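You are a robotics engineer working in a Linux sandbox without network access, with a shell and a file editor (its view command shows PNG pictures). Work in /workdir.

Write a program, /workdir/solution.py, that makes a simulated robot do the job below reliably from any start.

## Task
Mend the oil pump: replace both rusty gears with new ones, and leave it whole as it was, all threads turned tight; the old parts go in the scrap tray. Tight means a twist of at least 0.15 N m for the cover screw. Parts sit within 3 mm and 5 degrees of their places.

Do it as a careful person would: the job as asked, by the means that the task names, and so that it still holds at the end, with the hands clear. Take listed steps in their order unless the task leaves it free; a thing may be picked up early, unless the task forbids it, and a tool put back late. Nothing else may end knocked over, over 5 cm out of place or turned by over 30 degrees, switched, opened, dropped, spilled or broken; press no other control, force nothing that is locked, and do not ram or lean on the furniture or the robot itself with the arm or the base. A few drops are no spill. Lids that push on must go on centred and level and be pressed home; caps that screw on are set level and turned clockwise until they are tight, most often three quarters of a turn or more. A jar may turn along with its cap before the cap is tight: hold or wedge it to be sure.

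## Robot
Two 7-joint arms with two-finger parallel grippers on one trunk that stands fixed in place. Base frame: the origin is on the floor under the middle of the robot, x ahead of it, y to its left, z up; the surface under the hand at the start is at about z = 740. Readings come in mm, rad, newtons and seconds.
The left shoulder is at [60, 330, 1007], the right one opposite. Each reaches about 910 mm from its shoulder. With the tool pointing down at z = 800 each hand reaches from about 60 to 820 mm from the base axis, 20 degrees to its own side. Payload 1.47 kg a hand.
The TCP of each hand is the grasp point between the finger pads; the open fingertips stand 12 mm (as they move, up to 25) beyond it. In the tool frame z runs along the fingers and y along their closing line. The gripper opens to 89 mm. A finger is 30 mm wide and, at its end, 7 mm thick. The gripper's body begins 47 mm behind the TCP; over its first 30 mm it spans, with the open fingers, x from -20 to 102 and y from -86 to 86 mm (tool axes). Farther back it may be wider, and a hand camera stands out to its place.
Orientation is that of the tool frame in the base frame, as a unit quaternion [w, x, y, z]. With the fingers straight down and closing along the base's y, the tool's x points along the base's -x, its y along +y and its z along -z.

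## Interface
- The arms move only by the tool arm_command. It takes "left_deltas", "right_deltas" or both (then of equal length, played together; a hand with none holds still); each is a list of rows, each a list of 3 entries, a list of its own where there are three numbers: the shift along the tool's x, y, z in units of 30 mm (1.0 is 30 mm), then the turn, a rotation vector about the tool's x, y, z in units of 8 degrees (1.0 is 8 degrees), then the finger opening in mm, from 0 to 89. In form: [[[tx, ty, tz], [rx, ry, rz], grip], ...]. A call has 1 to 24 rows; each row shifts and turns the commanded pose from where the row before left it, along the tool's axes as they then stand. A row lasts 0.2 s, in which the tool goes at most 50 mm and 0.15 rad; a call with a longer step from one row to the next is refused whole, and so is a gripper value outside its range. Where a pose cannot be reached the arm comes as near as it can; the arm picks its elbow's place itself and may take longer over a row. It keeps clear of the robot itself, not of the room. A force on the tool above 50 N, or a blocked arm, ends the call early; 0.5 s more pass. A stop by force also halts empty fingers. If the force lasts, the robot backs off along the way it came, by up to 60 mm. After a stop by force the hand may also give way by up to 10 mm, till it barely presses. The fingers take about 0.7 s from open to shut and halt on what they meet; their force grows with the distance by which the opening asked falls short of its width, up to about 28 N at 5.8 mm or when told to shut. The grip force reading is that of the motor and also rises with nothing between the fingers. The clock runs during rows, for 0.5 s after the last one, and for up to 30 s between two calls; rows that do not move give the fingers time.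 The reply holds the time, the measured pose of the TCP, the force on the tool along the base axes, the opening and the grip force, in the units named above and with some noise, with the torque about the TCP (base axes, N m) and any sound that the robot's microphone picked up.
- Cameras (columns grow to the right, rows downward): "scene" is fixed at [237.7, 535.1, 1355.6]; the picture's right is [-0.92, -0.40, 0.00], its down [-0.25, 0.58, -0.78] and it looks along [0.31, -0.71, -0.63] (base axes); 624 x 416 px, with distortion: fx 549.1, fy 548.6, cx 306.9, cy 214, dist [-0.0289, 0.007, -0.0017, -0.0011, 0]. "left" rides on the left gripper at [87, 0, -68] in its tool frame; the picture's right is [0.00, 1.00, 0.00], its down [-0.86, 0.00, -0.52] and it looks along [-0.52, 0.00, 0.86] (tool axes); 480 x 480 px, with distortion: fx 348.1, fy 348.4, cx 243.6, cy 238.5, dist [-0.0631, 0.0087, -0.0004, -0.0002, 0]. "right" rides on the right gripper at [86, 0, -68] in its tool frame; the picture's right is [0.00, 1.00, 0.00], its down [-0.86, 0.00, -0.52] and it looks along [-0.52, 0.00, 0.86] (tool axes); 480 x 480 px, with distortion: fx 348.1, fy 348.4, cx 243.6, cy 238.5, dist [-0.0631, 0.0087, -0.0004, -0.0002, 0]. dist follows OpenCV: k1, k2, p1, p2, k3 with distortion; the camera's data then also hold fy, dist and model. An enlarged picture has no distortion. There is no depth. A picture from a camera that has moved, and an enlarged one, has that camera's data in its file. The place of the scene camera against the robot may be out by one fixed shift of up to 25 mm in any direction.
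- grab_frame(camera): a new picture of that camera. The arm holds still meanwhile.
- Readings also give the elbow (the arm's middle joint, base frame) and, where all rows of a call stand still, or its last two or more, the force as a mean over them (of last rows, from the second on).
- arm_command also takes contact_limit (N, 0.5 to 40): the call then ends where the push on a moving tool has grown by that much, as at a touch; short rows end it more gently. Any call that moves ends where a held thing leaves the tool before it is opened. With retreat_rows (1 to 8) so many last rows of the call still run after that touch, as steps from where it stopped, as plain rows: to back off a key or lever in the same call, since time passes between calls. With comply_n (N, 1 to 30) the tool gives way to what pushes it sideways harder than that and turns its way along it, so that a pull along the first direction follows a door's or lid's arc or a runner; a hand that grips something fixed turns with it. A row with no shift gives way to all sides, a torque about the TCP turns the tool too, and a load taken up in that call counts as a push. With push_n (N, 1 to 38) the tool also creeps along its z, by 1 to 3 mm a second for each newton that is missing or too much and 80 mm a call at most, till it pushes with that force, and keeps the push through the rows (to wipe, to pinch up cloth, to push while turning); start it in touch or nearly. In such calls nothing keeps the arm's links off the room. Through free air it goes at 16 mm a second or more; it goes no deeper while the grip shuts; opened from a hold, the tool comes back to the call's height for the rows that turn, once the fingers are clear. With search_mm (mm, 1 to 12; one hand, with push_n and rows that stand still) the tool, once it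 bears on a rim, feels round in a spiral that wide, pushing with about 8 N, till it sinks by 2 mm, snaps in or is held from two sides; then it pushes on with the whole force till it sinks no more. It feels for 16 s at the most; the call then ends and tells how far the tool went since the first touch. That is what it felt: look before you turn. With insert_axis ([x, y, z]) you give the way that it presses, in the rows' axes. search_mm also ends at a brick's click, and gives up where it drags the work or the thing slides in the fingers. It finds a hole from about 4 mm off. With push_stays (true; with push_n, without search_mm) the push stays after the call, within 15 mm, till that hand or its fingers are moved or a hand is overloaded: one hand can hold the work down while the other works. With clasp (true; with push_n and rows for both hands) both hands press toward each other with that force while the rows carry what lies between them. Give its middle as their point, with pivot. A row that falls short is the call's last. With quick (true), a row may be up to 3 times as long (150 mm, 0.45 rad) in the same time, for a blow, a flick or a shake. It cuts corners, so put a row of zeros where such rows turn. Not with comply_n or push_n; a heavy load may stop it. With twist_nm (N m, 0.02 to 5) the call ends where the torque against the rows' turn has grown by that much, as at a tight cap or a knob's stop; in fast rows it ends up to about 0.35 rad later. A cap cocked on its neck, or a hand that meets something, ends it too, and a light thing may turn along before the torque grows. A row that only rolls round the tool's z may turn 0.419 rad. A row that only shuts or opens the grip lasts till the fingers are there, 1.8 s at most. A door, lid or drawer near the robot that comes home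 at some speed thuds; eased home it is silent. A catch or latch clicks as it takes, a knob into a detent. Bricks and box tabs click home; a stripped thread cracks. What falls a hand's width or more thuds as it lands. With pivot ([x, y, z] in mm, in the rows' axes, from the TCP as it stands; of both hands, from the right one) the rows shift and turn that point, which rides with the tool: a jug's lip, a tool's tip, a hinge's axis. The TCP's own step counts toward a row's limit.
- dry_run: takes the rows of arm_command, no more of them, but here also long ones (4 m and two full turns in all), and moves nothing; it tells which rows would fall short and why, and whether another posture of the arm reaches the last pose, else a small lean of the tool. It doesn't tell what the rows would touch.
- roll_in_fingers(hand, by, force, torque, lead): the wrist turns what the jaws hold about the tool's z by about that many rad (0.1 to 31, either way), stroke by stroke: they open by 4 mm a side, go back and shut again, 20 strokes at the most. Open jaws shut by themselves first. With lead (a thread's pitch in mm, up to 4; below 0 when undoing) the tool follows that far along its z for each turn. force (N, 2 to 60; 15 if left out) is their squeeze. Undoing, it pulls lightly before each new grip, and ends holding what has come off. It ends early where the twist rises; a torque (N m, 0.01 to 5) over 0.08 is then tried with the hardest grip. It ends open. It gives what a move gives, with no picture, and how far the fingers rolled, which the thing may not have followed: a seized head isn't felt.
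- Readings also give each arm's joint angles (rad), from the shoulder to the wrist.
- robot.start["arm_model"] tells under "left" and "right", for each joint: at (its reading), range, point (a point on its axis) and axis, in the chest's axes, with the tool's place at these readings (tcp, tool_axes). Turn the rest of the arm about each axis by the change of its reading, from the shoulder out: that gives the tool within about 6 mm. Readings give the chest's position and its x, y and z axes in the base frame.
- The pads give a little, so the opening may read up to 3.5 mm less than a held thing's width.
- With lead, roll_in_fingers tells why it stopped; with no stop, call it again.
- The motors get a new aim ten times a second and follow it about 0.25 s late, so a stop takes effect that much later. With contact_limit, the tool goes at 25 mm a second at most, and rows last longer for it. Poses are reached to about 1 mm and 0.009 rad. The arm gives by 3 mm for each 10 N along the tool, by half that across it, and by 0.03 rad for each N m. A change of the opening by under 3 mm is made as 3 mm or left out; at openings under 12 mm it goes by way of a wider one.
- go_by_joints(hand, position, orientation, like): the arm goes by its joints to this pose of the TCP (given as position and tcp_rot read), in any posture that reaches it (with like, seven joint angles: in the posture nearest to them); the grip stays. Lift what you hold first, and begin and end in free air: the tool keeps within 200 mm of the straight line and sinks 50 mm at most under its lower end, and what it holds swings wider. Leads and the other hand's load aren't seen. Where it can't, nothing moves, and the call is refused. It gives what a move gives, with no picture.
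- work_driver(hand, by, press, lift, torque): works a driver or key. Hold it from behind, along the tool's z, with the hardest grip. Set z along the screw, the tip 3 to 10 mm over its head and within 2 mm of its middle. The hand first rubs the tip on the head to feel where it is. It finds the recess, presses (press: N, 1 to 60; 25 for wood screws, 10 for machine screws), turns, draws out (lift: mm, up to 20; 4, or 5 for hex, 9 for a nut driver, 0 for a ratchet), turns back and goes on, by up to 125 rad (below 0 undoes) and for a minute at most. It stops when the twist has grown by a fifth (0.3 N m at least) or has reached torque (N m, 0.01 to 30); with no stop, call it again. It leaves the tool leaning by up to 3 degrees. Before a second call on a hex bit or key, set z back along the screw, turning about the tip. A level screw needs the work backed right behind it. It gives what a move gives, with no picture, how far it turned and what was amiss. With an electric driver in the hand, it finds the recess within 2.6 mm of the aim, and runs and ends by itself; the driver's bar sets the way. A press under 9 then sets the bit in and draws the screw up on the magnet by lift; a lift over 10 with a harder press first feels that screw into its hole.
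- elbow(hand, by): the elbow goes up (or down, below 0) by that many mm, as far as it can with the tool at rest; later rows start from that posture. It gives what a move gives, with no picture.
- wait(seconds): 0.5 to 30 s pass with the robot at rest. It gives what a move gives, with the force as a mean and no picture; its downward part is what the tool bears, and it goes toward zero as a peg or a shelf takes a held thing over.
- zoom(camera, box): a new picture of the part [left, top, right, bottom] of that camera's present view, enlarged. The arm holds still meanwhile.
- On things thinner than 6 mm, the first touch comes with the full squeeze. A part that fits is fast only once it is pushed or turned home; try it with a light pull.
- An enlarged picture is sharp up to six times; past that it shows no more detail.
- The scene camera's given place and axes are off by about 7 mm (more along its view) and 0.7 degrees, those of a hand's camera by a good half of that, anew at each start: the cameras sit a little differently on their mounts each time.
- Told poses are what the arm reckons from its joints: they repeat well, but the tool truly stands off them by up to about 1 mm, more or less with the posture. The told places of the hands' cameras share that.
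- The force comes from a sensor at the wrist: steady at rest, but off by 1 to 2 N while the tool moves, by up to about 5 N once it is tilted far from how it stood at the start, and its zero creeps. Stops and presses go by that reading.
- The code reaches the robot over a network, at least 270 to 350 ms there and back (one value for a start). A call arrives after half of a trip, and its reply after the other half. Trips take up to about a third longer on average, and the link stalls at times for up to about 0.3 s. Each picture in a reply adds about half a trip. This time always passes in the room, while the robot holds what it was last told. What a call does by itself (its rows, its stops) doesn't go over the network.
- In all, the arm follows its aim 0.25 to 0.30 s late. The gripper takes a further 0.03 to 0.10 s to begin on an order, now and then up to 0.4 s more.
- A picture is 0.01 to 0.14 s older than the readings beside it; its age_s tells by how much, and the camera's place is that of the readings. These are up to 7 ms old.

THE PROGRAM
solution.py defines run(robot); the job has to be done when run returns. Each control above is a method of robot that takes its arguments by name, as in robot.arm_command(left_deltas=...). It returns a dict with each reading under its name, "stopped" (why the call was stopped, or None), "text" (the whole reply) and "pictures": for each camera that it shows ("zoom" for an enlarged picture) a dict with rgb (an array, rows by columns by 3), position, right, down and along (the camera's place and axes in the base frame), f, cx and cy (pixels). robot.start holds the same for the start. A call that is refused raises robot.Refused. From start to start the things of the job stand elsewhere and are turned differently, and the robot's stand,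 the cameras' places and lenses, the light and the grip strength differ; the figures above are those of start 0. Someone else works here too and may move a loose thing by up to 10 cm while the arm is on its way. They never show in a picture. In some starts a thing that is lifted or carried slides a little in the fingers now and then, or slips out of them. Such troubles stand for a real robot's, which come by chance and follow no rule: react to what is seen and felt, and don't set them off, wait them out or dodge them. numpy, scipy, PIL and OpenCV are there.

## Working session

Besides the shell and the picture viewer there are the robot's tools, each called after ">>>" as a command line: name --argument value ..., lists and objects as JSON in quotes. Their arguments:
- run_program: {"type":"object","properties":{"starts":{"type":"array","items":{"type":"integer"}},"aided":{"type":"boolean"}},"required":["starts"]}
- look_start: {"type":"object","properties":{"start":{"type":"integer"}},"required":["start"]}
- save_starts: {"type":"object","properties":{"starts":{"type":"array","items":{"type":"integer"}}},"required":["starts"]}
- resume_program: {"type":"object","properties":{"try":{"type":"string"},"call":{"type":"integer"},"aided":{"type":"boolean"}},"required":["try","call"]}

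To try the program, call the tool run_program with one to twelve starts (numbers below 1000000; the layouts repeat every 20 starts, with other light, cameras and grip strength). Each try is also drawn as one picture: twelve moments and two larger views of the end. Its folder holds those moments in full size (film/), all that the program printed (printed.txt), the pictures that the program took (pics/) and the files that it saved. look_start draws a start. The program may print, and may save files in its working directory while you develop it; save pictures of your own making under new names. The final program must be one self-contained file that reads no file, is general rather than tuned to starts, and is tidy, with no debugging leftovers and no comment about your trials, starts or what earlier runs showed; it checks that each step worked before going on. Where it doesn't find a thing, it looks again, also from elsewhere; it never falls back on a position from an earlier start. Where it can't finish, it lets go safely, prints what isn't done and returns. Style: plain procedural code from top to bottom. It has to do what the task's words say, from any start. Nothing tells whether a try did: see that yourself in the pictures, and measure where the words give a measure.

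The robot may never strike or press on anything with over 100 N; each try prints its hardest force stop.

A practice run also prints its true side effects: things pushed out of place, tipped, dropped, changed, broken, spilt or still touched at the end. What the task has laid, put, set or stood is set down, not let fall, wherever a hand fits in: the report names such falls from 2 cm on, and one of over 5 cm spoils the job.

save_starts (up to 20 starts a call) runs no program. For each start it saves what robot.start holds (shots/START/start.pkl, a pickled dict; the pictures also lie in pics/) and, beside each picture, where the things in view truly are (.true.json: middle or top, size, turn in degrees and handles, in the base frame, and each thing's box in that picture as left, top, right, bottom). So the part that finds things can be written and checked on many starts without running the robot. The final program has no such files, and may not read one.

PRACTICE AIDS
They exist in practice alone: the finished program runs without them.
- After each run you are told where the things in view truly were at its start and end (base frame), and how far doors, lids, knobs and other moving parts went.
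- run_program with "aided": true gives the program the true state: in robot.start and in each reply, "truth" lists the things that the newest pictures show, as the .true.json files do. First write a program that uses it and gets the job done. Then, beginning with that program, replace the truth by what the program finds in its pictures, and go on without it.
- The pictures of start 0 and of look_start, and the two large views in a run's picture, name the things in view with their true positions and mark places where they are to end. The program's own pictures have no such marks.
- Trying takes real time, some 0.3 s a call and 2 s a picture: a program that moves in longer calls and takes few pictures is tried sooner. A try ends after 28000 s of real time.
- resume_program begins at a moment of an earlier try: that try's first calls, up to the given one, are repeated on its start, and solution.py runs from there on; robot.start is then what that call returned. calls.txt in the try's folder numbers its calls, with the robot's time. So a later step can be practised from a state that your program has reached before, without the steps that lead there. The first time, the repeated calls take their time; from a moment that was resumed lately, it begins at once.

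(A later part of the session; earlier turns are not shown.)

```bash
cd /workdir && cat src/g_job.py
```

```text
# ---------------------------------------------------------------- the job

OLD_GEARS = {-1: 'old gear 1', 1: 'old gear 2'}
NEW_GEARS = {-1: 'new gear 1', 1: 'new gear 2'}
SEATS = {'plate': flat_pose(0, 0, HOUSING_TOP, 0), 'cover': flat_pose(0, 0, PLATE_TOP, 0)}
STROKE, TIGHT = 240, 0.3


def begin(robot):
    start = robot.start
    things.clear()
    fitted.clear()
    state.update(robot=robot, reply=start, at_rest=True, hand='left', opening=89, held=None, width=0, astray=set(), searches=0,
                 corrections={hand: np.zeros(6) for hand in HANDS}, overview=[])
    state['mounts'] = {hand: relative(tool(hand), (start['pictures'][hand]['position'], axes_of(start['pictures'][hand])))
                       for hand in HANDS}
    state['lenses'] = {hand: lens_of(start['pictures'][hand]) for hand in HANDS}
    state['first looks'] = [picture_from(hand, start['pictures'][hand]) for hand in HANDS]


def find_pump():
    pictures = state['first looks']
    if state['tries']:
        use(HANDS[state['tries'] % 2])
        outward = OUTWARD[state['hand']]
        travel(rolled_pose(state['hand'], np.array([330 + 30 * state['tries'], 40 * state['tries'] * outward, 1090]), 30 * outward), 89)
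        pictures = [look()]
    share, pose = discover('pump', pictures)
    if share < 0.33:
        raise Mishap('the pump is not to be seen')
    fitted.update(SEATS)
    fitted.update({name: flat_pose(side * SEAT_SPAN, 0, GEAR_SEAT, 0) for side, name in OLD_GEARS.items()})
    place_pump((at_height(pose[0], TABLE), pose[1]))
    state['worker'] = max(HANDS, key=lambda hand: arm_state(hand, hand_pose(pose[0], 0))[0])
    if not state['tries']:
        state.update(hand=state['worker'], opening=89)


def calibrate(worker):
    """Measures how a hand's camera really sits, from views of the pump with the wrist rolled differently."""
    hand = state['worker'] if worker else next(hand for hand in HANDS if hand != state['worker'])
    use(hand)
    state['corrections'][hand] = np.zeros(6)
    middle, pictures = pump_point(0, 50), []
    for back, height, roll, half in ((40, 240, 50, 95), (0, 165, 290, 110), (0, 165, 170, 110), (0, 165, 50, 110)):
        pose = rolled_pose(hand, at_height(middle, TABLE + height + 12 * state['tries']) - [back, 0, 0], roll * OUTWARD[hand])
        travel(within_reach(hand, pose, 18), 89)
        pictures.append(look(around(middle, half)))
    share, correction, pose = camera_error(PUMP_SHUT, things['pump'], pictures)
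    if share < 0.5:
        raise Mishap(f'the views of the pump by the {hand} camera do not agree')
    state['corrections'][hand] = correction
    place_pump(pose)
    view_bench()


def view_bench():
    """Two pictures from high up of the side of the bench that lies before the hand in use."""
    hand = state['hand']
    aside = (130 if hand == 'left' else -200) * (1, 0.3, 1.6)[state['tries'] // 2 % 3]
    for back in (0, 150):
        pose = rolled_pose(hand, at_height(things['pump'][0] + [-back, aside, 0], TABLE + 350), 25 * OUTWARD[hand])
        travel(within_reach(hand, pose, 25), 89)
        state['overview'].append(look())


def find_things():
    if state['tries']:
        use(HANDS[state['tries'] % 2])
        view_bench()
    for name in ('tray', 'gear block', 'key block', 'leaflet'):
        if name not in things:
            share, pose = discover(name, [apart_from(picture, things) for picture in state['overview']])
            if share > 0.42:
                things[name] = at_height(pose[0], TABLE), pose[1]
    if 'key block' in things and 'key' not in things:
        match_key(showing(state['overview'], things['key block'][0] + 85 * UP))
    needed = ('tray', 'key') + ('gear block', 'leaflet') * (state['tries'] < 2)
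    missing = [name for name in needed if name not in things]
    if missing:
        raise Mishap(f"the {' and the '.join(missing)} cannot be seen")


def find_new_gear(name):
    if state['tries']:
        use(HANDS[state['tries'] % 2])
        view_bench()
    pictures = [apart_from(picture, things, 4) for picture in state['overview'][-4:]]
    grid = ground(things['pump'][0] + [-40, -60, 22], 260 + 25 * state['tries'], 2)
    for point in likely_places(pictures, metal_cue, grid, 18, 3):
        if inspect_gear(name, point):
            return
    raise Mishap(f'the {name} is not to be seen')


def stand_new_gear(name):
    stand(name, [state['worker']])


def socket_turn(top, picture):
    """The direction of the corners of a screw's socket, from the dark and light round its far rim."""
    ring = np.c_[circle(3.1, corners=120), np.full(120, -0.6)]
    shade = np.log(sample(picture['image'], to_pixels(picture, top + ring[:, None]))[:, 0].mean(1) + 0.02)
    away = at_height(top - picture['camera'][0], 0)
    weights = (ring @ away / length(away) + 1).clip(0)
    darkness = ndimage.uniform_filter1d(shade, 20, mode='wrap') - shade
    return np.degrees(np.angle(weights * darkness @ (ring[:, 0] + 1j * ring[:, 1]) ** 6)) / 6


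def sight_screw(side, roll):
    """Measures the key and a screw from just above; gives how far the screw is out and the tool's pose with the key in it."""
    if state['held'] == 'key' and (length(state['hold'][0][:2]) > 2.5 or not 60 < state['hold'][0][2] < 82):
        stow_key()
    fetch('key', [state['worker']])
    home = pump_point(side * SCREW_SPAN, HEAD_TOP)
    rotation = rolled_pose(state['hand'], home, roll)[1]
    travel((home + 29 * UP - rotation @ state['hold'][0], rotation))
    whole = look(np.vstack([around(home, 35), corners_of(KEY, compose(tool(), state['hold']))]))
    close = look(around(home + 14 * UP, 20))
    measure_hold(whole, close)
    measure_pump(whole)
    home = pump_point(side * SCREW_SPAN, HEAD_TOP)
    share, head = max((settle(HEAD, flat_pose(*home + rise * UP, 0), [past_load(close)], (1.5, 1, 0.6, 0.4), (0.15, 0.15, 1, 5))
                       for rise in range(0, 15, 2)), key=lambda result: result[0])
    if share < 0.5:
        raise Mishap('the head of the screw is not to be seen')
    rotation = turn('z', wrap(socket_turn(head[0], close) - heading(rotation @ state['hold'][1][:, 0]), 60)) @ rotation
    return head[0][2] - home[2], (head[0] - SOCKET_DEPTH * UP - rotation @ state['hold'][0], rotation)


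def twist_felt():
    """The torque with which the screw resists a clockwise turn."""
    return float(reading('wrist_torque')[2]) - state['torque zero']


def set_key_in(goal):
    state['torque zero'] = float(reading('wrist_torque')[2])
    press_home(goal, 1.8, 8, 10)
    state['seat'] = tool()[0][2]


def unwind():
    """Turns the tool until the key is slack in the socket."""
    for _ in range(8):
        if abs(twist_felt()) > 0.06:
            play(roll_rows(1.5 * np.sign(twist_felt()) + 22 * twist_felt()))


def next_bite(stroke):
    """After a stroke, draws the key out, turns it back and sets it in again; tells whether it went to the due depth."""
    unwind()
    shortfall = 0.3 * (4 - reading('ft_force')[2])
    play([row((0, 0, -10)), row()] + roll_rows(-stroke) + [row((0, 0, 7.6 + shortfall))] + wriggle_rows(2.4, 10))
    before, state['seat'] = state['seat'], tool()[0][2]
    return state['seat'] < before + 1.6 + 0.4 * np.sign(stroke)


def draw_key_out():
    unwind()
    play([row((0, 0, -15)), row()])


def undo_screw(side):
    """Turns a screw out and leaves it standing in the cover.

    The thread ends in the middle of the last stroke, since one more bite could make it catch again."""
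    turned_through = False
    for _ in range(8):
        rise, goal = sight_screw(side, 60)
        if turned_through and rise > THREAD_LENGTH - 0.6:
            return
        set_key_in(goal)
        degrees = 60 * max(2, round((THREAD_LENGTH - rise) / PITCH * 6 + 2))
        strokes = [degrees % STROKE or STROKE] + [STROKE] * ((degrees - 60) // STROKE)
        turned_through = all(not play(roll_rows(stroke), twist_nm=0.5) and (count == len(strokes) or next_bite(stroke))
                             for count, stroke in enumerate(strokes, 1))
        draw_key_out()
    raise Mishap('the screw does not come out')


def tighten_screw(side):
    """Runs a screw in until its twist is well above the least asked, and sees that its head is down."""
    tight = False
    for _ in range(8):
        rise, goal = sight_screw(side, 300)
        if tight and rise > 1.3:
            raise Mishap('the screw binds before it is home')
        if tight:
            return
        set_key_in(goal)
        for _ in range(13):
            stopped = play(roll_rows(-STROKE), twist_nm=TIGHT)
            for _ in range(3):
                if 0.12 < twist_felt() < TIGHT:
                    play(roll_rows(-8))
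            tight = twist_felt() >= TIGHT
            if tight or stopped or not next_bite(-STROKE):
                break
        draw_key_out()
    raise Mishap('the screw does not go down')


def stow_key():
    fetch('key', [state['worker']])

    def goal():
        return holding_at(flat_pose(*things['key block'][0][:2], TABLE + KEY_DEPTH, state['key yaw']))

    travel(raised(goal(), 50))
    picture = look(np.vstack([corners_of(KEY_BLOCK, things['key block']), corners_of(KEY, compose(tool(), state['hold']))]))
    measure_hold(picture)
    measure_loose('key block', picture)
    press_home(goal(), 7, 4, 5)
    let_go()
    things['key'] = flat_pose(*things['key block'][0][:2], TABLE + KEY_DEPTH, state['key yaw'])


def take_key():
    state['key yaw'] = yaw_of(things['key'])
    fetch('key', [state['worker']])


def lay_aside(name):
    fetch(name, [state['worker']])
    set_down([state['worker']])


def seated_gear(picture, side):
    """The share of edges met, and the pose in the pump's frame, of the gear in one of the seats."""
    poses = [compose(things['pump'], flat_pose(side * SEAT_SPAN, 0, GEAR_SEAT, yaw)) for yaw in range(0, 36, 4)]
    share, pose = match(GEAR_SEATED, poses, [picture], 1, 0.5, (0.5, 0.5, 5, 3))
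    return share, relative(things['pump'], pose)


def note_old_gears():
    """Looks how the old gears mesh, so that the new ones can be set the same way."""
    yaw = yaw_of(things['pump'])
    travel(easiest([state['hand']], [hand_pose(pump_point(0, 130), yaw + half) for half in (0, 180)], 40)[1], 40)
    picture = look(around(pump_point(0, HOUSING_TOP), 55))
    measure_pump(picture)
    share, pose = seated_gear(picture, -1)
    if share < 0.3:
        raise Mishap('the old gears are not to be seen')
    state['mesh'] = yaw_of(pose)


def scrap(name):
    fetch(name, reaching(things['tray'][0]) or HANDS)

    def goal():
        spots = [placed(things['tray'], [x, y, 4]) for x, y in mirrored((25, 18))]
        poses = [standing_at(spot, hand_pose(spot, yaw)[1]) for spot in spots for yaw in range(0, 360, 30)]
        choice = easiest([state['hand']], poses, state['release'], ['tray'])
        if not choice:
            raise Mishap('there is no room in the tray')
        return choice[1]

    planned, tray = goal(), things['tray']
    travel(raised(planned, 45))
    picture = look()
    measure_hold(picture)
    measure_loose('tray', picture)
    spot = placed(things['tray'], at_height(local(tray, compose(planned, state['hold'])[0]), 4))
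    rest_on(standing_at(spot, planned[1]))


def put_in(name, seats, hover):
    """Sets the held part into the pump at the handiest of these seats and checks that it sits."""
    def goal(seat):
        return holding_at(compose(things['pump'], seat))

    roll = arm_state(state['hand'], tool())[1]
    seat = min(seats, key=lambda seat: abs(wrap(yaw_of(goal(seat)) - yaw_of(things['pump']), 180))
               + abs(arm_state(state['hand'], goal(seat))[1] - roll) / 100)
    travel(raised(goal(seat), hover))
    picture = look(around(pump_point(0, HOUSING_TOP + 15), 62))
    measure_hold(picture)
    measure_pump(picture)
    press_home(goal(seat), 3.5, 8, 8 if kind_of(name) == 'gear' else 2)
    let_go()
    fitted[name] = seat
    move(raised(tool(), 45), 20)
    picture = look(around(pump_point(0, HOUSING_TOP + 10), 58))
    measure_pump(picture)
    body = GEAR_SEATED if kind_of(name) == 'gear' else BODIES[name]
    share, pose = settle(body, things[name], [picture], (4, 2.5, 1.5, 0.8, 0.5), (0.7, 0.7, 5, 3, 1, 1))
    fitted[name] = relative(things['pump'], pose)
    if share < 0.3 or length(pose[0] - things[name][0]) > 2.5 or tilt_of(pose) > 4:
        raise Mishap(f'the {name} does not sit as it should')


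def fit_gear(side):
    fetch(NEW_GEARS[side], reaching(pump_point(side * SEAT_SPAN, 0)))
    phase = state['mesh'] if side < 0 else 18 - yaw_of(fitted[NEW_GEARS[-1]])
    put_in(NEW_GEARS[side], [flat_pose(side * SEAT_SPAN, 0, GEAR_SEAT, phase + 36 * tooth) for tooth in range(10)], 42)


def fit_lid(name):
    fetch(name, [state['worker']])
    put_in(name, [SEATS[name]], 30)


def attempt(step, *arguments):
    """Runs a step until it has worked; before each try it finds whatever has gone astray."""
    state['failed'] = []
    for tries in range(7):
        state['tries'] = tries
        try:
            for name in sorted(state['astray']):
                seek(name)
            step(*arguments)
            return True
        except (Mishap, state['robot'].Refused) as mishap:
            print(f'Setback: {mishap}.')
    return False


def clear_hands():
    if state['held'] == 'key':
        stow_key()
    elif state['held']:
        set_down([state['hand']])
    park()


def run(robot):
    begin(robot)
    steps = [('find the pump', find_pump),
             ("check the helping hand's camera", calibrate, False),
             ("check the working hand's camera", calibrate, True),
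             ('find the tray and the key', find_things)]
    for name in NEW_GEARS.values():
        steps += [(f'find {name}', find_new_gear, name)]
    for name in NEW_GEARS.values():
        steps += [(f'stand {name} upright', stand_new_gear, name)]
    steps += [('take the key', take_key),
              ('undo the first screw', undo_screw, -1),
              ('undo the second screw', undo_screw, 1),
              ('put the key back', stow_key),
              ('take the cover off', lay_aside, 'cover'),
              ('take the wear plate off', lay_aside, 'plate'),
              ('look at the old gears', note_old_gears),
              ('put the first old gear in the tray', scrap, OLD_GEARS[-1]),
              ('put the second old gear in the tray', scrap, OLD_GEARS[1]),
              ('fit the first new gear', fit_gear, -1),
              ('fit the second new gear', fit_gear, 1),
              ('fit the wear plate', fit_lid, 'plate'),
              ('fit the cover', fit_lid, 'cover'),
              ('take the key again', take_key),
              ('tighten the first screw', tighten_screw, -1),
              ('tighten the second screw', tighten_screw, 1),
              ('put the key away', stow_key)]
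    while steps and attempt(*steps[0][1:]):
        steps.pop(0)
    state['astray'].clear()
    attempt(clear_hands)
    print('Not done: ' + '; '.join(step[0] for step in steps) + '.' if steps else 'The pump is mended.')
```

```bash
cd /workdir && cat src/f_handling.py
```

```text
# ---------------------------------------------------------------- keeping track of things

def pump_point(x, z):
    return placed(things['pump'], [x, 0, z])


def place_pump(pose):
    things['pump'] = pose
    things.update({name: compose(pose, seat) for name, seat in fitted.items()})


def past_load(picture):
    """The picture with what the hand holds left out."""
    if not state['held']:
        return picture
    kind, pose = kind_of(state['held']), compose(picture['tool'], state['hold'])
    return without(picture, [placed(pose, solid) for solid in BULKS[kind]['solids']], 4)


def measure_pump(picture):
    """The arm's own errors change with its posture, so the pump is measured anew before each fine move."""
    body = PUMP_COVERED if 'cover' in fitted else PUMP_PLATED if 'plate' in fitted else PUMP_OPEN
    known = at_height(things['pump'][0], TABLE), things['pump'][1]
    share, pose = match(body, [known], [past_load(picture)], 5, 1, (3, 3, 1, 0.3))
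    if share < 0.3:
        raise Mishap('the pump does not look as it should')
    place_pump(pose)


def measure_hold(*pictures):
    """Measures how the held thing sits in the fingers; it may have slid."""
    kind, hold = kind_of(state['held']), state['hold']

    def slid(numbers):
        return hold[0] + numbers[:3], spin(numbers[3:]) @ hold[1]

    def arrange(numbers):
        return compose(pictures[0]['tool'], slid(numbers)), pictures

    spreads = (2, 0.7, 5, 0.5, 2, 5 if kind == 'gear' else 1)
    near = [(0, 0), (-1.5, 0), (1.5, 0), (0, -3), (0, 3), (0, 6), (0, 9)]
    far = [(x, z) for x in range(-12, 13, 4) for z in (-4, 0, 4, 8, 12)]
    results = []
    for shifts in (near, far):
        results += [fit(BODIES[kind], arrange, spreads, (2.5, 1.5, 0.8, 0.5), np.array([x, 0, z, 0, 0, 0.0])) for x, z in shifts]
        numbers, share = max(results, key=lambda result: result[1] - length(result[0][:3]) / 200)
        if share > 0.6:
            break
    if share > 0.3:
        state['hold'] = slid(numbers)


def measure_loose(name, picture):
    """Checks that a loose thing still is where it was seen, and measures its place exactly."""
    kind, known = kind_of(name), things[name]
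    step, spreads = (0.8, (3, 3, 6, 1.5, 2, 2)) if kind == 'gear' else (1, (3, 3, 3, 1.5))
    share, pose = match(BODIES[kind], [nudged(known, [0, 0, yaw]) for yaw in (0, -4, 4)], [past_load(picture)], 7, step, spreads)
    if share < 0.45:
        state['astray'].add(name)
        raise Mishap(f'the {name} is no longer where it was')
    things[name] = nudged(known, [*(pose[0] - known[0])[:2], spin_of(pose[1] @ known[1].T)[2]])


def go_over(point, height):
    """Yields twice, with the hand over the point and its camera on two different sides."""
    hands = reaching(point) or [max(HANDS, key=lambda hand: arm_state(hand, hand_pose(point, 0))[0])]
    use(state['hand'] if state['hand'] in hands or state['held'] else hands[0])
    hand = state['hand']
    near_end = 1 if arm_state(hand, tool())[1] < 180 else -1
    for roll in (35, 110):
        pose = rolled_pose(hand, at_height(point, TABLE + height), near_end * roll)
        travel(within_reach(hand, pose, 12), None if state['held'] else 80)
        yield


def inspect_gear(name, point):
    """Looks closely at a place; notes how the gear rests there, if it does."""
    pictures = [look(around(at_height(point, TABLE + 22), 40)) for _ in go_over(point, 132)]
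    share, pose = match_gear(pictures, at_height(point, TABLE), 16)
    if share > 0.45:
        things[name] = raised(pose, TABLE - corners_of(GEAR, pose)[:, 2].min())
    return share > 0.45


def match_key(pictures):
    """Notes the key if it stands in its block."""
    block = things['key block'][0]
    poses = [flat_pose(*block[:2], TABLE + KEY_DEPTH, yaw) for yaw in range(-180, 0, 8)]
    share, pose = match(KEY, poses, pictures, 8, 1.5)
    if share > 0.35:
        things['key'] = at_height(pose[0], TABLE + KEY_DEPTH), pose[1]
    return share > 0.35


def seek(name):
    """Looks round for a thing that was moved or has slipped away, each time from another place."""
    names = [name] if name != 'key' else ['key', 'key block']
    last = things[names[-1]]
    centre = last[0] + [(0, 0, 0), (-90, 0, 0), (0, 120, 0), (0, -120, 0)][state['searches'] % 4]
    state['searches'] += 1
    others = [other for other in things if other not in names and other not in state['astray']]
    pictures = [apart_from(past_load(look()), others) for _ in go_over(centre, 290)]
    if kind_of(name) == 'gear':
        points = likely_places(pictures, metal_cue, ground(at_height(centre, TABLE + 22), 150, 2), 18, 3)
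        found = any(inspect_gear(name, point) for point in points)
    else:
        period = 90 if names[-1] == 'key block' else 180
        poses = [flat_pose(*centre[:2], TABLE, yaw_of(last) + yaw) for yaw in range(-period // 2, period // 2, 5)]
        share, pose = match(BODIES[names[-1]], poses, pictures, 140, 2)
        found = share > 0.45
        if found:
            things[names[-1]] = at_height(pose[0], TABLE), pose[1]
            found = name != 'key' or match_key(pictures)
    if not found:
        raise Mishap(f'the {name} is not to be seen')
    state['astray'].discard(name)
    state['searches'] = 0


# ---------------------------------------------------------------- taking and putting

def upright_grips(name):
    """The grips by which a thing can be fitted, as groups of (opening, width, tool poses), best group first."""
    kind, pose = kind_of(name), things[name]
    if kind == 'gear':
        yaws = yaw_of(things['pump']) + np.array([0, 180]) if name in fitted else range(0, 360, 15)
        poses = [hand_pose(placed(pose, [0, 0, 36]), yaw) for yaw in yaws]
        return [(28, 12, poses)] if tilt_of(pose) < 12 else []
    if kind == 'key':
        return [(40, 16, [hand_pose(placed(pose, [0, 0, 69.5]), yaw_of(pose) + half) for half in (0, 180)])]
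    height = 26 if kind == 'cover' else 23.4 + 0.6 * state['tries'] if name in fitted else 23
    return [(opening, 54, [hand_pose(placed(pose, [x, 0, height]), yaw_of(pose) + half) for x in shifts for half in (0, 180)])
            for opening, shifts in ((70, [0]), (62, [0]), (62, [-14, 14]))]


def pitches_for(axis, tilts):
    """The pitches of the tool that bring an axis, given in the tool's frame, to one of these tilts."""
    x, _, z = DOWN @ axis
    pitches = {round(wrap(side * tilt - heading([z, x])), 1) for tilt in tilts for side in SIDES}
    return [pitch for pitch in pitches if -27 < pitch < 52]


def body_grips(name):
    """Grips across a gear's teeth; in the first groups the wrist can then tip it to its next rest."""
    pose = things[name]
    tilt, middle = tilt_of(pose), placed(pose, [0, 0, -2.5])
    next_rest = max([rest for rest in GEAR_RESTS if rest < tilt - 15], default=0)

    def grips(opening, width, yaws, tipping):
        rotations = [hand_pose(middle, heading(pose[1][:, 2]) + yaw, pitch)[1] for yaw in yaws for pitch in range(-24, 49, 8)]
        return opening, width, [(middle + rotation @ [shift, 0, 7 - fingertip(width)], rotation)
                                for rotation in rotations for shift in ((0,) if opening > 50 else (0, -6, 6))
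                                if not tipping or pitches_for(rotation.T @ pose[1][:, 2], [next_rest])]

    if not 15 < tilt < 165:
        return [grips(opening, 35, range(0, 360, 20), True) for opening in (56, 46)]
    groups = [grips(56, 35, (0, 180), True), grips(46, 35, (0, 180), True), grips(46, 35, (0, 180), False),
              grips(56, 35, (-20, 20, 160, 200), False)]
    return groups + [grips(62, 51, (-90, 90), False)] if abs(tilt - 90) < 15 else groups


def choose_grip(name, hands, groups):
    """The hand, tool pose, opening and width from the first group that has room, or None."""
    for opening, width, poses in groups:
        choice = easiest(hands, poses, opening, (name, 'pump') if name in fitted else (name,))
        if choice:
            return *choice, opening, width
    return None


def take(name, choice):
    """Looks again from just above, grips, and lifts while feeling for resistance."""
    if not choice:
        raise Mishap(f'no hand has room to take the {name}')
    hand, grip, opening, width = choice
    use(hand)
    planned = things[name]
    outline = corners_of(BULKS[kind_of(name)], planned)
    hover = max(30, outline[:, 2].max() + 10 - lowest(moving_bulks(grip, opening)))
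    travel(raised(grip, hover), opening)
    if name in fitted:
        measure_pump(look(around(pump_point(0, HOUSING_TOP), 60)))
    else:
        measure_loose(name, look(outline))
    grip = compose(things[name], relative(planned, grip))
    if length((grip[0] - tool()[0])[:2]) > 1.5:
        move(raised(grip, hover))
        come_to_rest()
    trouble = None
    if move(grip, 5, contact_limit=4) and tool()[0][2] > grip[0][2] + 2.5:
        trouble = 'the fingers met something on the way down'
    else:
        set_opening(0)
        gripped, hold = reading('width'), relative(tool(), things[name])
        if abs(gripped - width) > 5:
            trouble = f'the fingers shut to {gripped:.0f} mm'
        elif move(raised(tool(), 36), contact_limit=10) or reading('width') < gripped - 6:
            trouble = 'it did not come up'
            move(grip, 3, contact_limit=4)
    if trouble:
        set_opening(opening)
        move(raised(tool(), hover))
        if name not in fitted:
            state['astray'].add(name)
            state['failed'].append(grip)
        raise Mishap(f'could not take the {name}: {trouble}')
    state.update(held=name, hold=(hold[0] * [1, 0, 1], hold[1]), width=gripped, release=opening)
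    del things[name]
    fitted.pop(name, None)


def holding_at(pose):
    """The tool pose that puts the held thing at this pose."""
    return compose(pose, inverse(state['hold']))


def let_go():
    name, state['held'] = state['held'], None
    things[name] = compose(tool(), state['hold'])
    set_opening(state['release'])


def standing_at(point, rotation):
    """The pose with this rotation of the tool in which the held thing rests on the point."""
    thing = point, rotation @ state['hold'][1]
    return holding_at(raised(thing, point[2] - corners_of(BODIES[kind_of(state['held'])], thing)[:, 2].min()))


def rest_on(goal):
    """Lowers the held thing until it is felt to stand, and only then lets go."""
    move(raised(goal, 9))
    touched = move(raised(goal, -6), 2.5, contact_limit=3)
    if not touched or tool()[0][2] > goal[0][2] + 7:
        move(raised(goal, 40))
        state['failed'].append(raised(goal, 1))
        raise Mishap(f"the {state['held']} did not come to rest at the height of its place")
    let_go()


def free_spots(hands):
    """Bare places of the bench round the pump that the hand in use and one of these can reach, roomiest first."""
    spots = things['pump'][0] + box(range(-175, 80, 18), range(-234, 250, 18), [3])
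    spots = np.array([spot for spot in spots if reaching(spot, hands) and reaching(spot, [state['hand']])])
    space = np.min([distances(BULKS[kind_of(name)], pose, spots) for name, pose in things.items()], axis=0)
    stretch = np.min([np.linalg.norm((spots - SHOULDERS[hand])[:, :2], axis=1) for hand in hands], axis=0)
    score = space.clip(0, 100) - 0.2 * (stretch - 600).clip(0) - 0.08 * np.linalg.norm(spots - tool()[0], axis=1)
    return [at_height(spot, TABLE) for spot in spots[np.argsort(-score)[:14]]]


def set_down(hands):
    """Puts the held thing on a free spot within reach of these hands, a gear as upright as the wrist allows."""
    name, spots = state['held'], free_spots(hands)
    axis = state['hold'][1][:, 2]
    rests = GEAR_RESTS if kind_of(name) == 'gear' else (0,)
    options = [pitches_for(axis, [rest]) for rest in rests] if abs(axis[1]) < 0.7 else [[0]]
    for pitches in options:
        poses = [raised(standing_at(spot, hand_pose(spot, yaw, pitch)[1]), 1)
                 for spot in spots for yaw in range(0, 360, 30) for pitch in pitches]
        choice = easiest([state['hand']], poses, state['release'])
        if choice:
            break
    else:
        raise Mishap(f'there is no room to set the {name} down')
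    spot = at_height(compose(choice[1], state['hold'])[0], TABLE)
    travel(raised(choice[1], 30))
    measure_hold(look(corners_of(BODIES[kind_of(name)], compose(tool(), state['hold']))))
    rest_on(standing_at(spot, choice[1][1]))
    if kind_of(name) != 'gear':
        things[name] = flat_pose(*things[name][0][:2], TABLE, yaw_of(things[name]))
    elif not inspect_gear(name, spot):
        state['astray'].add(name)
        raise Mishap(f'the {name} did not stay where it was put')


def stand(name, hands):
    """Regrasps a thing until it rests upright where one of these hands can take it; gives that grip."""
    for _ in range(6):
        if state['held'] != name:
            choice = choose_grip(name, hands, upright_grips(name))
            if choice:
                return choice
            loose_gear = kind_of(name) == 'gear' and name not in fitted
            take(name, choose_grip(name, HANDS, upright_grips(name) + (body_grips(name) if loose_gear else [])))
        set_down(hands)
    raise Mishap(f'the {name} will not stand upright')


def fetch(name, hands):
    """Ends with the thing held upright in one of these hands."""
    by_teeth = kind_of(name) == 'gear' and state['width'] > 20
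    if state['held'] != name or state['hand'] not in hands or by_teeth:
        take(name, stand(name, hands))


def roll_rows(degrees):
    """Rows that turn the tool anticlockwise, seen from above."""
    count = int(np.ceil(abs(degrees) / 24))
    return [row(rotation=(0, 0, -degrees / count)) for _ in range(count)]


def wriggle_rows(depth, twist):
    """Rows that go down while twisting to and fro, which eases a part past its chamfer."""
    down = [row((0, 0, depth / 2))]
    return roll_rows(twist) + roll_rows(-2 * twist) + down + roll_rows(2 * twist) + roll_rows(-twist) + down


def press_home(goal, slack, force, twist):
    """Lowers the tool to the goal; where the held thing lands on a rim, wriggles it, then tries close by."""
    def lower():
        move(raised(tool(), goal[0][2] - 2.5 - tool()[0][2]), 2.5, contact_limit=force)
        return tool()[0][2] < goal[0][2] + slack

    move(raised(goal, tool()[0][2] - goal[0][2] - 3))
    move(raised(goal, -2.5), 2.5, contact_limit=force)
    if tool()[0][2] < goal[0][2] + slack:
        return
    for shift in [(0, 0), *circle(1.3, corners=6)]:
        if any(shift):
            move(raised(nudged(goal, shift), tool()[0][2] - goal[0][2] + 3))
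            if lower():
                return
        play([row((0, 0, 1.2))] + wriggle_rows(1.2, twist) + [row((0, 0, -1.5))])
        if lower():
            return
    move(raised(tool(), 30), 10)
    raise Mishap(f"the {state['held']} does not go in")
```

```bash
cd /workdir && cat src/b_seeing.py src/c_models.py src/d_finding.py
```

```text
# ---------------------------------------------------------------- pictures and edge fitting

EDGE_CONTRAST = 0.035


def corrected(picture, correction):
    """The picture with its camera shifted (mm) and turned (degrees) in the camera's own axes."""
    return dict(picture, camera=compose(picture['camera'], (correction[:3], spin(correction[3:]))))


def to_pixels(picture, points):
    inside = local(picture['camera'], points)
    x, y = np.moveaxis(inside[..., :2] / np.maximum(inside[..., 2:], 1), -1, 0).clip(-1.5, 1.5)
    k1, k2, p1, p2 = picture['dist'][:4]
    square = x * x + y * y
    radial = 1 + k1 * square + k2 * square ** 2
    return np.stack([x * radial + 2 * p1 * x * y + p2 * (square + 2 * x * x),
                     y * radial + 2 * p2 * x * y + p1 * (square + 2 * y * y)], -1) * picture['focal'] + picture['centre']


def sample(image, pixels, border=cv2.BORDER_CONSTANT):
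    return cv2.remap(image, pixels.astype(np.float32), None, cv2.INTER_LINEAR, borderMode=border)


def ground(centre, half, step):
    """A level square of points about the centre, indexed by x and y."""
    offsets = np.arange(-round(half / step), round(half / step) + 1) * step
    return np.stack(np.meshgrid(offsets, offsets, [0.0], indexing='ij'), -1)[:, :, 0] + centre


def edge_field(picture, grid, step):
    """Edge directions of the picture laid on a level grid, as doubled angles of length 0 to 1."""
    pixels = to_pixels(picture, grid)
    coarseness = length(pixels[len(grid) // 2 + 1, len(grid) // 2] - pixels[len(grid) // 2, len(grid) // 2])
    image = sample(cv2.GaussianBlur(picture['image'], (0, 0), max(0.5, 0.45 * coarseness)), pixels, cv2.BORDER_REPLICATE)
    along, across = np.gradient(image, axis=(0, 1))
    field = np.dstack([(along ** 2 - across ** 2).sum(2), (2 * along * across).sum(2)]) / 3
    field /= np.linalg.norm(field, axis=2, keepdims=True) + EDGE_CONTRAST ** 2
    field *= sample(picture['open'], pixels)[..., None]
    return cv2.GaussianBlur(field.astype(np.float32), (0, 0), 0.7)


def search(body, poses, pictures, reach, step):
    """Slides each pose level by up to reach; gives (match, pose) at the best place of each, best first."""
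    middle = placed(poses[0], (body['points'].max(0) + body['points'].min(0)) / 2)
    size = int(0.62 * length(np.ptp(body['points'], axis=0)) / step) + 2
    span = int(reach / step)
    grid = ground(middle, (size + span) * step, step)
    fields = [edge_field(picture, grid, step) for picture in pictures]
    results = []
    for pose in poses:
        total, weight = 0, 0
        for picture, field in zip(pictures, fields):
            eye = picture['camera'][0]
            index = seen_edges(body, pose, eye)
            ends = [placed(pose, body['points'][index] + side * body['steps'][index]) - eye for side in (-0.5, 0.5)]
            a, b = [(eye + end * (middle[2] - eye[2]) / end[:, 2:] - middle)[:, :2] / step for end in ends]
            dx, dy = (b - a).T
            sizes = np.hypot(dx, dy) + 1e-6
            cells = np.round((a + b) / 2).astype(int).clip(-size, size) + size
            pattern = np.zeros((2 * size + 1, 2 * size + 1, 2), np.float32)
            np.add.at(pattern, tuple(cells.T), np.c_[dy * dy - dx * dx, -2 * dx * dy] / sizes[:, None])
            total = total + cv2.matchTemplate(field, pattern, cv2.TM_CCORR)
            weight += sizes.sum()
        best = np.array(np.unravel_index(total.argmax(), total.shape))
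        results.append((total.max() / weight, (pose[0] + np.r_[(best - span) * step, 0], pose[1])))
    return sorted(results, key=lambda result: -result[0])


def trace_edges(body, pose, picture, reach):
    """Looks across each visible edge, up to reach mm to both sides, for its place in the picture."""
    index = seen_edges(body, pose, picture['camera'][0])
    points = body['points'][index]
    pixels = to_pixels(picture, placed(pose, points))
    along = to_pixels(picture, placed(pose, points + body['steps'][index])) - pixels
    sizes = np.linalg.norm(along, axis=1) + 1e-6
    normals = along[:, ::-1] * [1, -1] / sizes[:, None]
    scale = picture['focal'][0] / length(placed(pose, points.mean(0)) - picture['camera'][0])
    width = max(reach * scale, 1.5)
    offsets = np.arange(-np.ceil(width) - 2, np.ceil(width) + 2.1, 0.5)
    lines = pixels[:, None] + offsets[:, None] * normals[:, None]
    colours = sum(sample(picture['image'], lines + side * along[:, None], cv2.BORDER_REPLICATE) for side in (-0.33, 0, 0.33)) / 3
    contrast = np.sqrt((ndimage.gaussian_filter1d(colours, 1.6, axis=1, order=1, mode='nearest') ** 2).mean(2)) * 4
    peaks = contrast[:, 1:-1] * (contrast[:, 1:-1] >= contrast[:, :-2]) * (contrast[:, 1:-1] > contrast[:, 2:])
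    best = (np.sqrt(peaks) * np.exp(-(offsets[1:-1] / width) ** 2)).argmax(1) + 1
    before, top, after = (contrast[np.arange(len(best)), best + i] for i in (-1, 0, 1))
    shifts = offsets[best] + 0.5 * ((after - before) / (2 * (2 * top - before - after) + 1e-9)).clip(-0.5, 0.5)
    shown = sample(picture['open'], pixels[:, None])[:, 0] * sizes / scale
    strength = top ** 2 / (top ** 2 + EDGE_CONTRAST ** 2) * (abs(shifts) < width)
    return dict(points=points, pixels=pixels + shifts[:, None] * normals, normals=normals / scale,
                weights=shown * strength, shown=shown, misses=shifts / scale, grain=max(0.25, 0.6 / scale))


def fit(body, arrange, spreads, reaches, numbers=None):
    """Finds the numbers for which arrange(numbers), a pose and its pictures, puts the body's edges on those seen.

    Gives the numbers and the share of the edges that were met."""
    spreads = np.array(spreads, float)
    numbers = np.zeros(len(spreads)) if numbers is None else numbers
    for reach in reaches:
        pose, pictures = arrange(numbers)
        traces = [trace_edges(body, pose, picture, reach) for picture in pictures]

        def misses(trial):
            pose, pictures = arrange(trial)
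            parts = [0.5 * trial / spreads]
            for picture, trace in zip(pictures, traces):
                miss = ((to_pixels(picture, placed(pose, trace['points'])) - trace['pixels']) * trace['normals']).sum(1)
                soft = max(trace['grain'], 0.35 * reach)
                parts.append(np.sign(miss) * soft * np.sqrt(trace['weights'] * np.log1p((miss / soft) ** 2)))
            return np.concatenate(parts)

        numbers = least_squares(misses, numbers, x_scale=spreads, max_nfev=6).x
    pose, pictures = arrange(numbers)
    traces = [trace_edges(body, pose, picture, reaches[-1]) for picture in pictures]
    met = sum(trace['weights'] @ np.exp(-0.5 * (trace['misses'] / trace['grain'] / 1.5) ** 2) for trace in traces)
    return numbers, met / (sum(trace['shown'].sum() for trace in traces) + 1)


def nudged(pose, numbers):
    """The pose shifted by x, y and turned about z, and with six numbers also raised and leaned."""
    x, y, yaw, z, lean_x, lean_y = np.r_[numbers, 0, 0, 0, 0][:6]
    return pose[0] + [x, y, z], spin([lean_x, lean_y, yaw]) @ pose[1]


def settle(body, pose, pictures, reaches, spreads=(5, 5, 8)):
    numbers, share = fit(body, lambda numbers: (nudged(pose, numbers), pictures), spreads, reaches)
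    return share, nudged(pose, numbers)


def camera_error(body, pose, pictures):
    """From views of one fixed body with the hand rolled differently: (share, camera correction, body's pose)."""
    def arrange(numbers):
        return nudged(pose, numbers[:3]), [corrected(picture, numbers[3:]) for picture in pictures]

    spreads = np.array([5, 5, 3, 5, 5, 8, 0.5, 0.5, 0.5])
    corners = body['points'][::15]
    targets = []
    for picture in pictures:
        rough = search(body, [nudged(pose, [0, 0, yaw]) for yaw in (0, -3, 3)], [picture], 30, 1.5)[0][1]
        targets.append(to_pixels(picture, placed(settle(body, rough, [picture], [5, 3, 2, 1], (5, 5, 3, 8, 1, 1))[1], corners)))

    def misses(numbers):
        pose, views = arrange(numbers)
        pixels = [to_pixels(view, placed(pose, corners)) for view in views]
        return np.r_[0.2 * (np.array(pixels) - targets).ravel(), numbers / spreads]

    numbers = least_squares(misses, np.zeros(9), x_scale=spreads, loss='soft_l1', f_scale=0.5).x
    numbers, share = fit(body, arrange, spreads, [2.5, 1.5, 1, 0.7], numbers)
    return share, numbers[3:], arrange(numbers)[0]


# ---------------------------------------------------------------- the things of the job (mm)

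SCREW_SPAN, SEAT_SPAN, PITCH = 44.5, 15.0, 1.25
HOUSING_TOP, PLATE_TOP, COVER_TOP = 56.0, 62.0, 78.0
HEAD_TOP, SOCKET_DEPTH, THREAD_LENGTH = 86.6, 5.6, 7.45
GEAR_SEAT, KEY_DEPTH = 48.0, 5.5
OUTLINE = mirrored((26, 26.8), (33, 25), (53.5, 7), (55.1, 0))
BASE = [prism(mirrored((80, 55)), 0, 10), prism(circle(10, 0, 34.5), -39.5, 39.5)[:, [0, 2, 1]]]
BASE += [prism(circle(4.9, x, y, 6), 10, 16.5) for x, y in mirrored((69, 44))]
SIDES = (-1, 1)


def boss(z):
    return np.vstack([prism(mirrored((23.6, 6.2), (21, 9.2)), z, z + 11.5), prism(mirrored((21, 6.4)), z, z + 15)])


PUMP_COVERED = shape(BASE + [prism(OUTLINE, 10, COVER_TOP), prism(mirrored((21, 6.4)), COVER_TOP, 93)], 3)
PUMP_SHUT = shape(PUMP_COVERED['solids'] + [prism(circle(6.4, side * SCREW_SPAN), COVER_TOP, 86) for side in SIDES], 3)
PUMP_PLATED = shape(BASE + [prism(OUTLINE, 10, PLATE_TOP)] + [bore(5.2, side * SCREW_SPAN, PLATE_TOP) for side in SIDES]
                    + [lathe((6, PLATE_TOP), (6, 71), (5, 72), x=side * SEAT_SPAN) for side in SIDES], 3)
PUMP_OPEN = shape(BASE + [prism(OUTLINE, 10, HOUSING_TOP)] + [bore(radius, side * x, HOUSING_TOP) for side in SIDES
                                                              for radius, x in ((4.2, SCREW_SPAN), (19.6, SEAT_SPAN))], 3)
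PLATE = shape([prism(OUTLINE, 0, 6)] + [bore(radius, side * x, 6) for side in SIDES
                                        for radius, x in ((5.2, SCREW_SPAN), (7, SEAT_SPAN))], 3)
COVER = shape([prism(OUTLINE, 0, 16), boss(16)], 3)
HEAD = shape([lathe((6.58, -8), (6.58, -0.45), (6.15, 0)), bore(3.75, 0, 0)], 1.5)

TOOTH = np.vstack([prism(np.array([(r, side * half) for r, half in rim for side in SIDES]), low, high) for rim, low, high in (
    (((10.5, 1.2), (14.5, 1.3), (17.9, 0.45)), -12.2, 7), (((10.5, 1.1), (14.5, 1.15), (17.35, 0.25)), -13.5, 8.5))])
GEAR_SOLIDS = [TOOTH @ turn('z', 36 * k).T for k in range(10)]
GEAR_SOLIDS += [lathe((11, -13.5), (11, 8.5)), lathe((5, -24.5), (6, -23.5), (6, 23.5), (5, 24.5))]
GEAR, GEAR_SEATED = shape(GEAR_SOLIDS, 2.5), shape(GEAR_SOLIDS, 2, above=7.5)
GEAR_RESTS = (0, 44, 90, 125, 180)

KEY_HANDLE = np.vstack([prism(mirrored((8, 3.05), (3.5, 8)), -27.2, 27.2), prism(mirrored((4, 3)), -31.9, 31.9)])
KEY_SHAFT = np.vstack([prism(circle(3.43, corners=6), 1.2, 70), prism(circle(2.2, corners=6), 0, 70)])
KEY = shape([KEY_HANDLE[:, ::-1] + [0, 0, 76.3], KEY_SHAFT], 2)
KEY_BLOCK = shape([prism(mirrored((30, 30)), 0, 39.5)], 3)
GEAR_BLOCK = shape([prism(mirrored((55, 50)), 0, 30)], 4)
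TRAY = shape([box((-60, 60), (-55, 55), (0, 4))] + [box((side * 56, side * 60), (-55, 55), (0, 30)) for side in SIDES]
             + [box((-60, 60), (side * 51, side * 55), (0, 30)) for side in SIDES], 4)
LEAFLET = shape([(sheet - [0, 0, 66]) @ turn('y', 30).T + [0, 0, 57] for sheet in (
    box((0, 1), (-85, 335), (0, 141)), box((-0.1, 0), (-68.5, 68.5), (19, 113)), box((-0.1, 0), (76, 229), (8, 141)))], 6)


BODIES = {'cover': COVER, 'plate': PLATE, 'gear': GEAR, 'key': KEY, 'key block': KEY_BLOCK, 'tray': TRAY}
BULKS = {kind: shape(solids, 10) for kind, solids in {
    'pump': BASE + [prism(OUTLINE, 10, HOUSING_TOP)],
    'cover': COVER['solids'] + [prism(circle(6.5, side * SCREW_SPAN, corners=8), -16, 40) for side in SIDES],
    'plate': PLATE['solids'][:1],
    'gear': [prism(circle(18.3, corners=12), -13.5, 8.5), prism(circle(6.2, corners=8), -24.5, 24.5)],
    'key': KEY['solids'], 'key block': KEY_BLOCK['solids'], 'gear block': GEAR_BLOCK['solids'], 'tray': TRAY['solids'],
    'leaflet': [np.array([(x, y, z) for x, z in ((-35, 0), (118, 266), (162, 0)) for y in (-87, 337)], float)]}.items()}


def fingertip(opening):
    """How far the fingers reach beyond the TCP."""
    return np.interp(opening, (0, 25, 40, 55, 70, 89), (24.8, 25.4, 24.2, 22.2, 18.7, 12.4))


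def hand_solids(opening):
    """The gripper in its tool frame: fingertips, fingers and knuckles, then body, camera and wrist."""
    tip = fingertip(opening)
    solids = []
    for side in SIDES:
        inner = side * opening / 2
        solids += [box((-15, 15), (inner, inner + side * 7), (tip - 8, tip)),
                   box((-15, 15), (inner, inner + side * 14), (tip - 40, tip - 8)),
                   box((-19, 19), (inner + side * 3, inner + side * 40), (-47, tip - 38))]
    return solids + [box((-22, 104), (-45, 45), (-100, -47)), box((-22, 40), (-86, 86), (-100, -47)),
                     box((-78, 60), (-55, 55), (-200, -110)), prism(circle(115, corners=8), -310, -205)]


@functools.cache
def hand_bulk(opening):
    return shape(hand_solids(opening), 12)


# ---------------------------------------------------------------- finding things in pictures

def without(picture, solids, margin=0):
    """The picture with the parts that these solids cover left out."""
    shown = picture['open'].copy()
    for corners in solids:
        outline = cv2.convexHull(to_pixels(picture, corners).round().astype(np.int32))
        cv2.fillConvexPoly(shown, outline, 0)
        cv2.polylines(shown, [outline], True, 0, 2 * margin + 1)
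    return dict(picture, open=shown)


def tints(picture):
    """Log ratios of red to green and of green to blue, counted from the bench's own colour."""
    image = np.log(cv2.GaussianBlur(picture['image'], (0, 0), 1) + 0.02)
    ratios = image[..., :2] - image[..., 1:]
    light = image[..., 1] * picture['open'] - 9 * (1 - picture['open'])
    return ratios - np.median(ratios[light > np.percentile(light, 60)], axis=0)


def colour_cue(low, high):
    return lambda picture: ((tints(picture) > low) & (tints(picture) < high)).all(2).astype(np.float32)


def metal_cue(picture):
    """How crowded with crisp edges the picture is."""
    grey = cv2.GaussianBlur(picture['image'].mean(2), (0, 0), 0.6)
    crisp = abs(grey - cv2.GaussianBlur(grey, (0, 0), 1.5)) / np.median(grey[picture['open'] > 0])
    return (crisp / 0.06).clip(0, 1) ** 2


def likely_places(pictures, cue, grid, radius, count):
    """The points of a level grid where most views show the cue, strongest first."""
    radius /= length(grid[1, 0] - grid[0, 0])
    total, views = 0, 0
    for picture in pictures:
        pixels = to_pixels(picture, grid)
        shown = sample(picture['open'], pixels)
        total, views = total + shown * sample(cue(picture), pixels), views + shown
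    score = ndimage.gaussian_filter(total, radius / 2) / (ndimage.gaussian_filter(views, radius / 2) + 0.5)
    peaks = np.argwhere((score == ndimage.maximum_filter(score, int(3 * radius))) & (score > 0.03))
    return [grid[i, j] for i, j in sorted(peaks, key=lambda peak: -score[tuple(peak)])[:count]]


def match(body, poses, pictures, reach, step, spreads=(5, 5, 8, 1.5)):
    """Share of edges met and pose, for the best of these poses once slid and fitted."""
    rough = search(body, poses, pictures, reach, step)[0][1]
    return settle(body, rough, pictures, step * np.array([2.5, 1.5, 0.9, 0.5]), spreads)


def showing(pictures, point):
    pixels = [to_pixels(picture, np.array([[point]])) for picture in pictures]
    return [picture for picture, pixel in zip(pictures, pixels) if sample(picture['open'], pixel)[0, 0] > 0.5]


BLUE = colour_cue((-0.5, -0.6), (-0.06, -0.15))
RED = colour_cue((0.3, -0.4), (1.5, 0.1))
WOOD = colour_cue((0.07, 0.05), (0.3, 0.4))
LOOKS = {
    'pump': (PUMP_SHUT, BLUE, 10, 70, range(-180, 0, 10)),
    'tray': (TRAY, RED, 10, 55, range(-180, 0, 6)),
    'gear block': (GEAR_BLOCK, WOOD, 30, 50, range(-180, 0, 6)),
    'key block': (KEY_BLOCK, WOOD, 35, 28, range(-135, -45, 9)),
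    'leaflet': (LEAFLET, BLUE, 57, 45, range(-36, 37, 4))}


def discover(name, pictures):
    """Tries a thing's shape wherever the pictures show its colour; gives the best share and pose."""
    body, cue, height, radius, yaws = LOOKS[name]
    best = 0, None
    for point in likely_places(pictures, cue, ground([600, 0, TABLE + height], 500, 4), radius, 4):
        views = showing(pictures, point)
        for reach in (45, 10) if views else ():
            share, pose = match(body, [flat_pose(*point[:2], TABLE, yaw) for yaw in yaws], views, reach, 2.5)
            point = pose[0]
            best = max(best, (share, pose), key=lambda found: found[0])
    return best


def resting_gear(point, tilt, yaw, roll=18):
    """A gear that rests at this point with its long stub tilted from the vertical."""
    rotation = turn('z', yaw) @ turn('y', tilt) @ turn('z', roll)
    return point - UP * (np.vstack(GEAR_SOLIDS) @ rotation[2]).min(), rotation


def match_gear(pictures, point, reach):
    """Tries all the ways in which a gear can rest near the point."""
    found = []
    for tilt, roll in [(tilt, 18) for tilt in GEAR_RESTS] + [(90, 0)]:
        yaws = range(0, 360, 10) if tilt % 180 else range(0, 36, 6)
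        found.append(match(GEAR, [resting_gear(point, tilt, yaw, roll) for yaw in yaws], pictures, reach, 0.8, (3, 3, 6, 1.5, 2, 2)))
    return max(found, key=lambda result: result[0])
```

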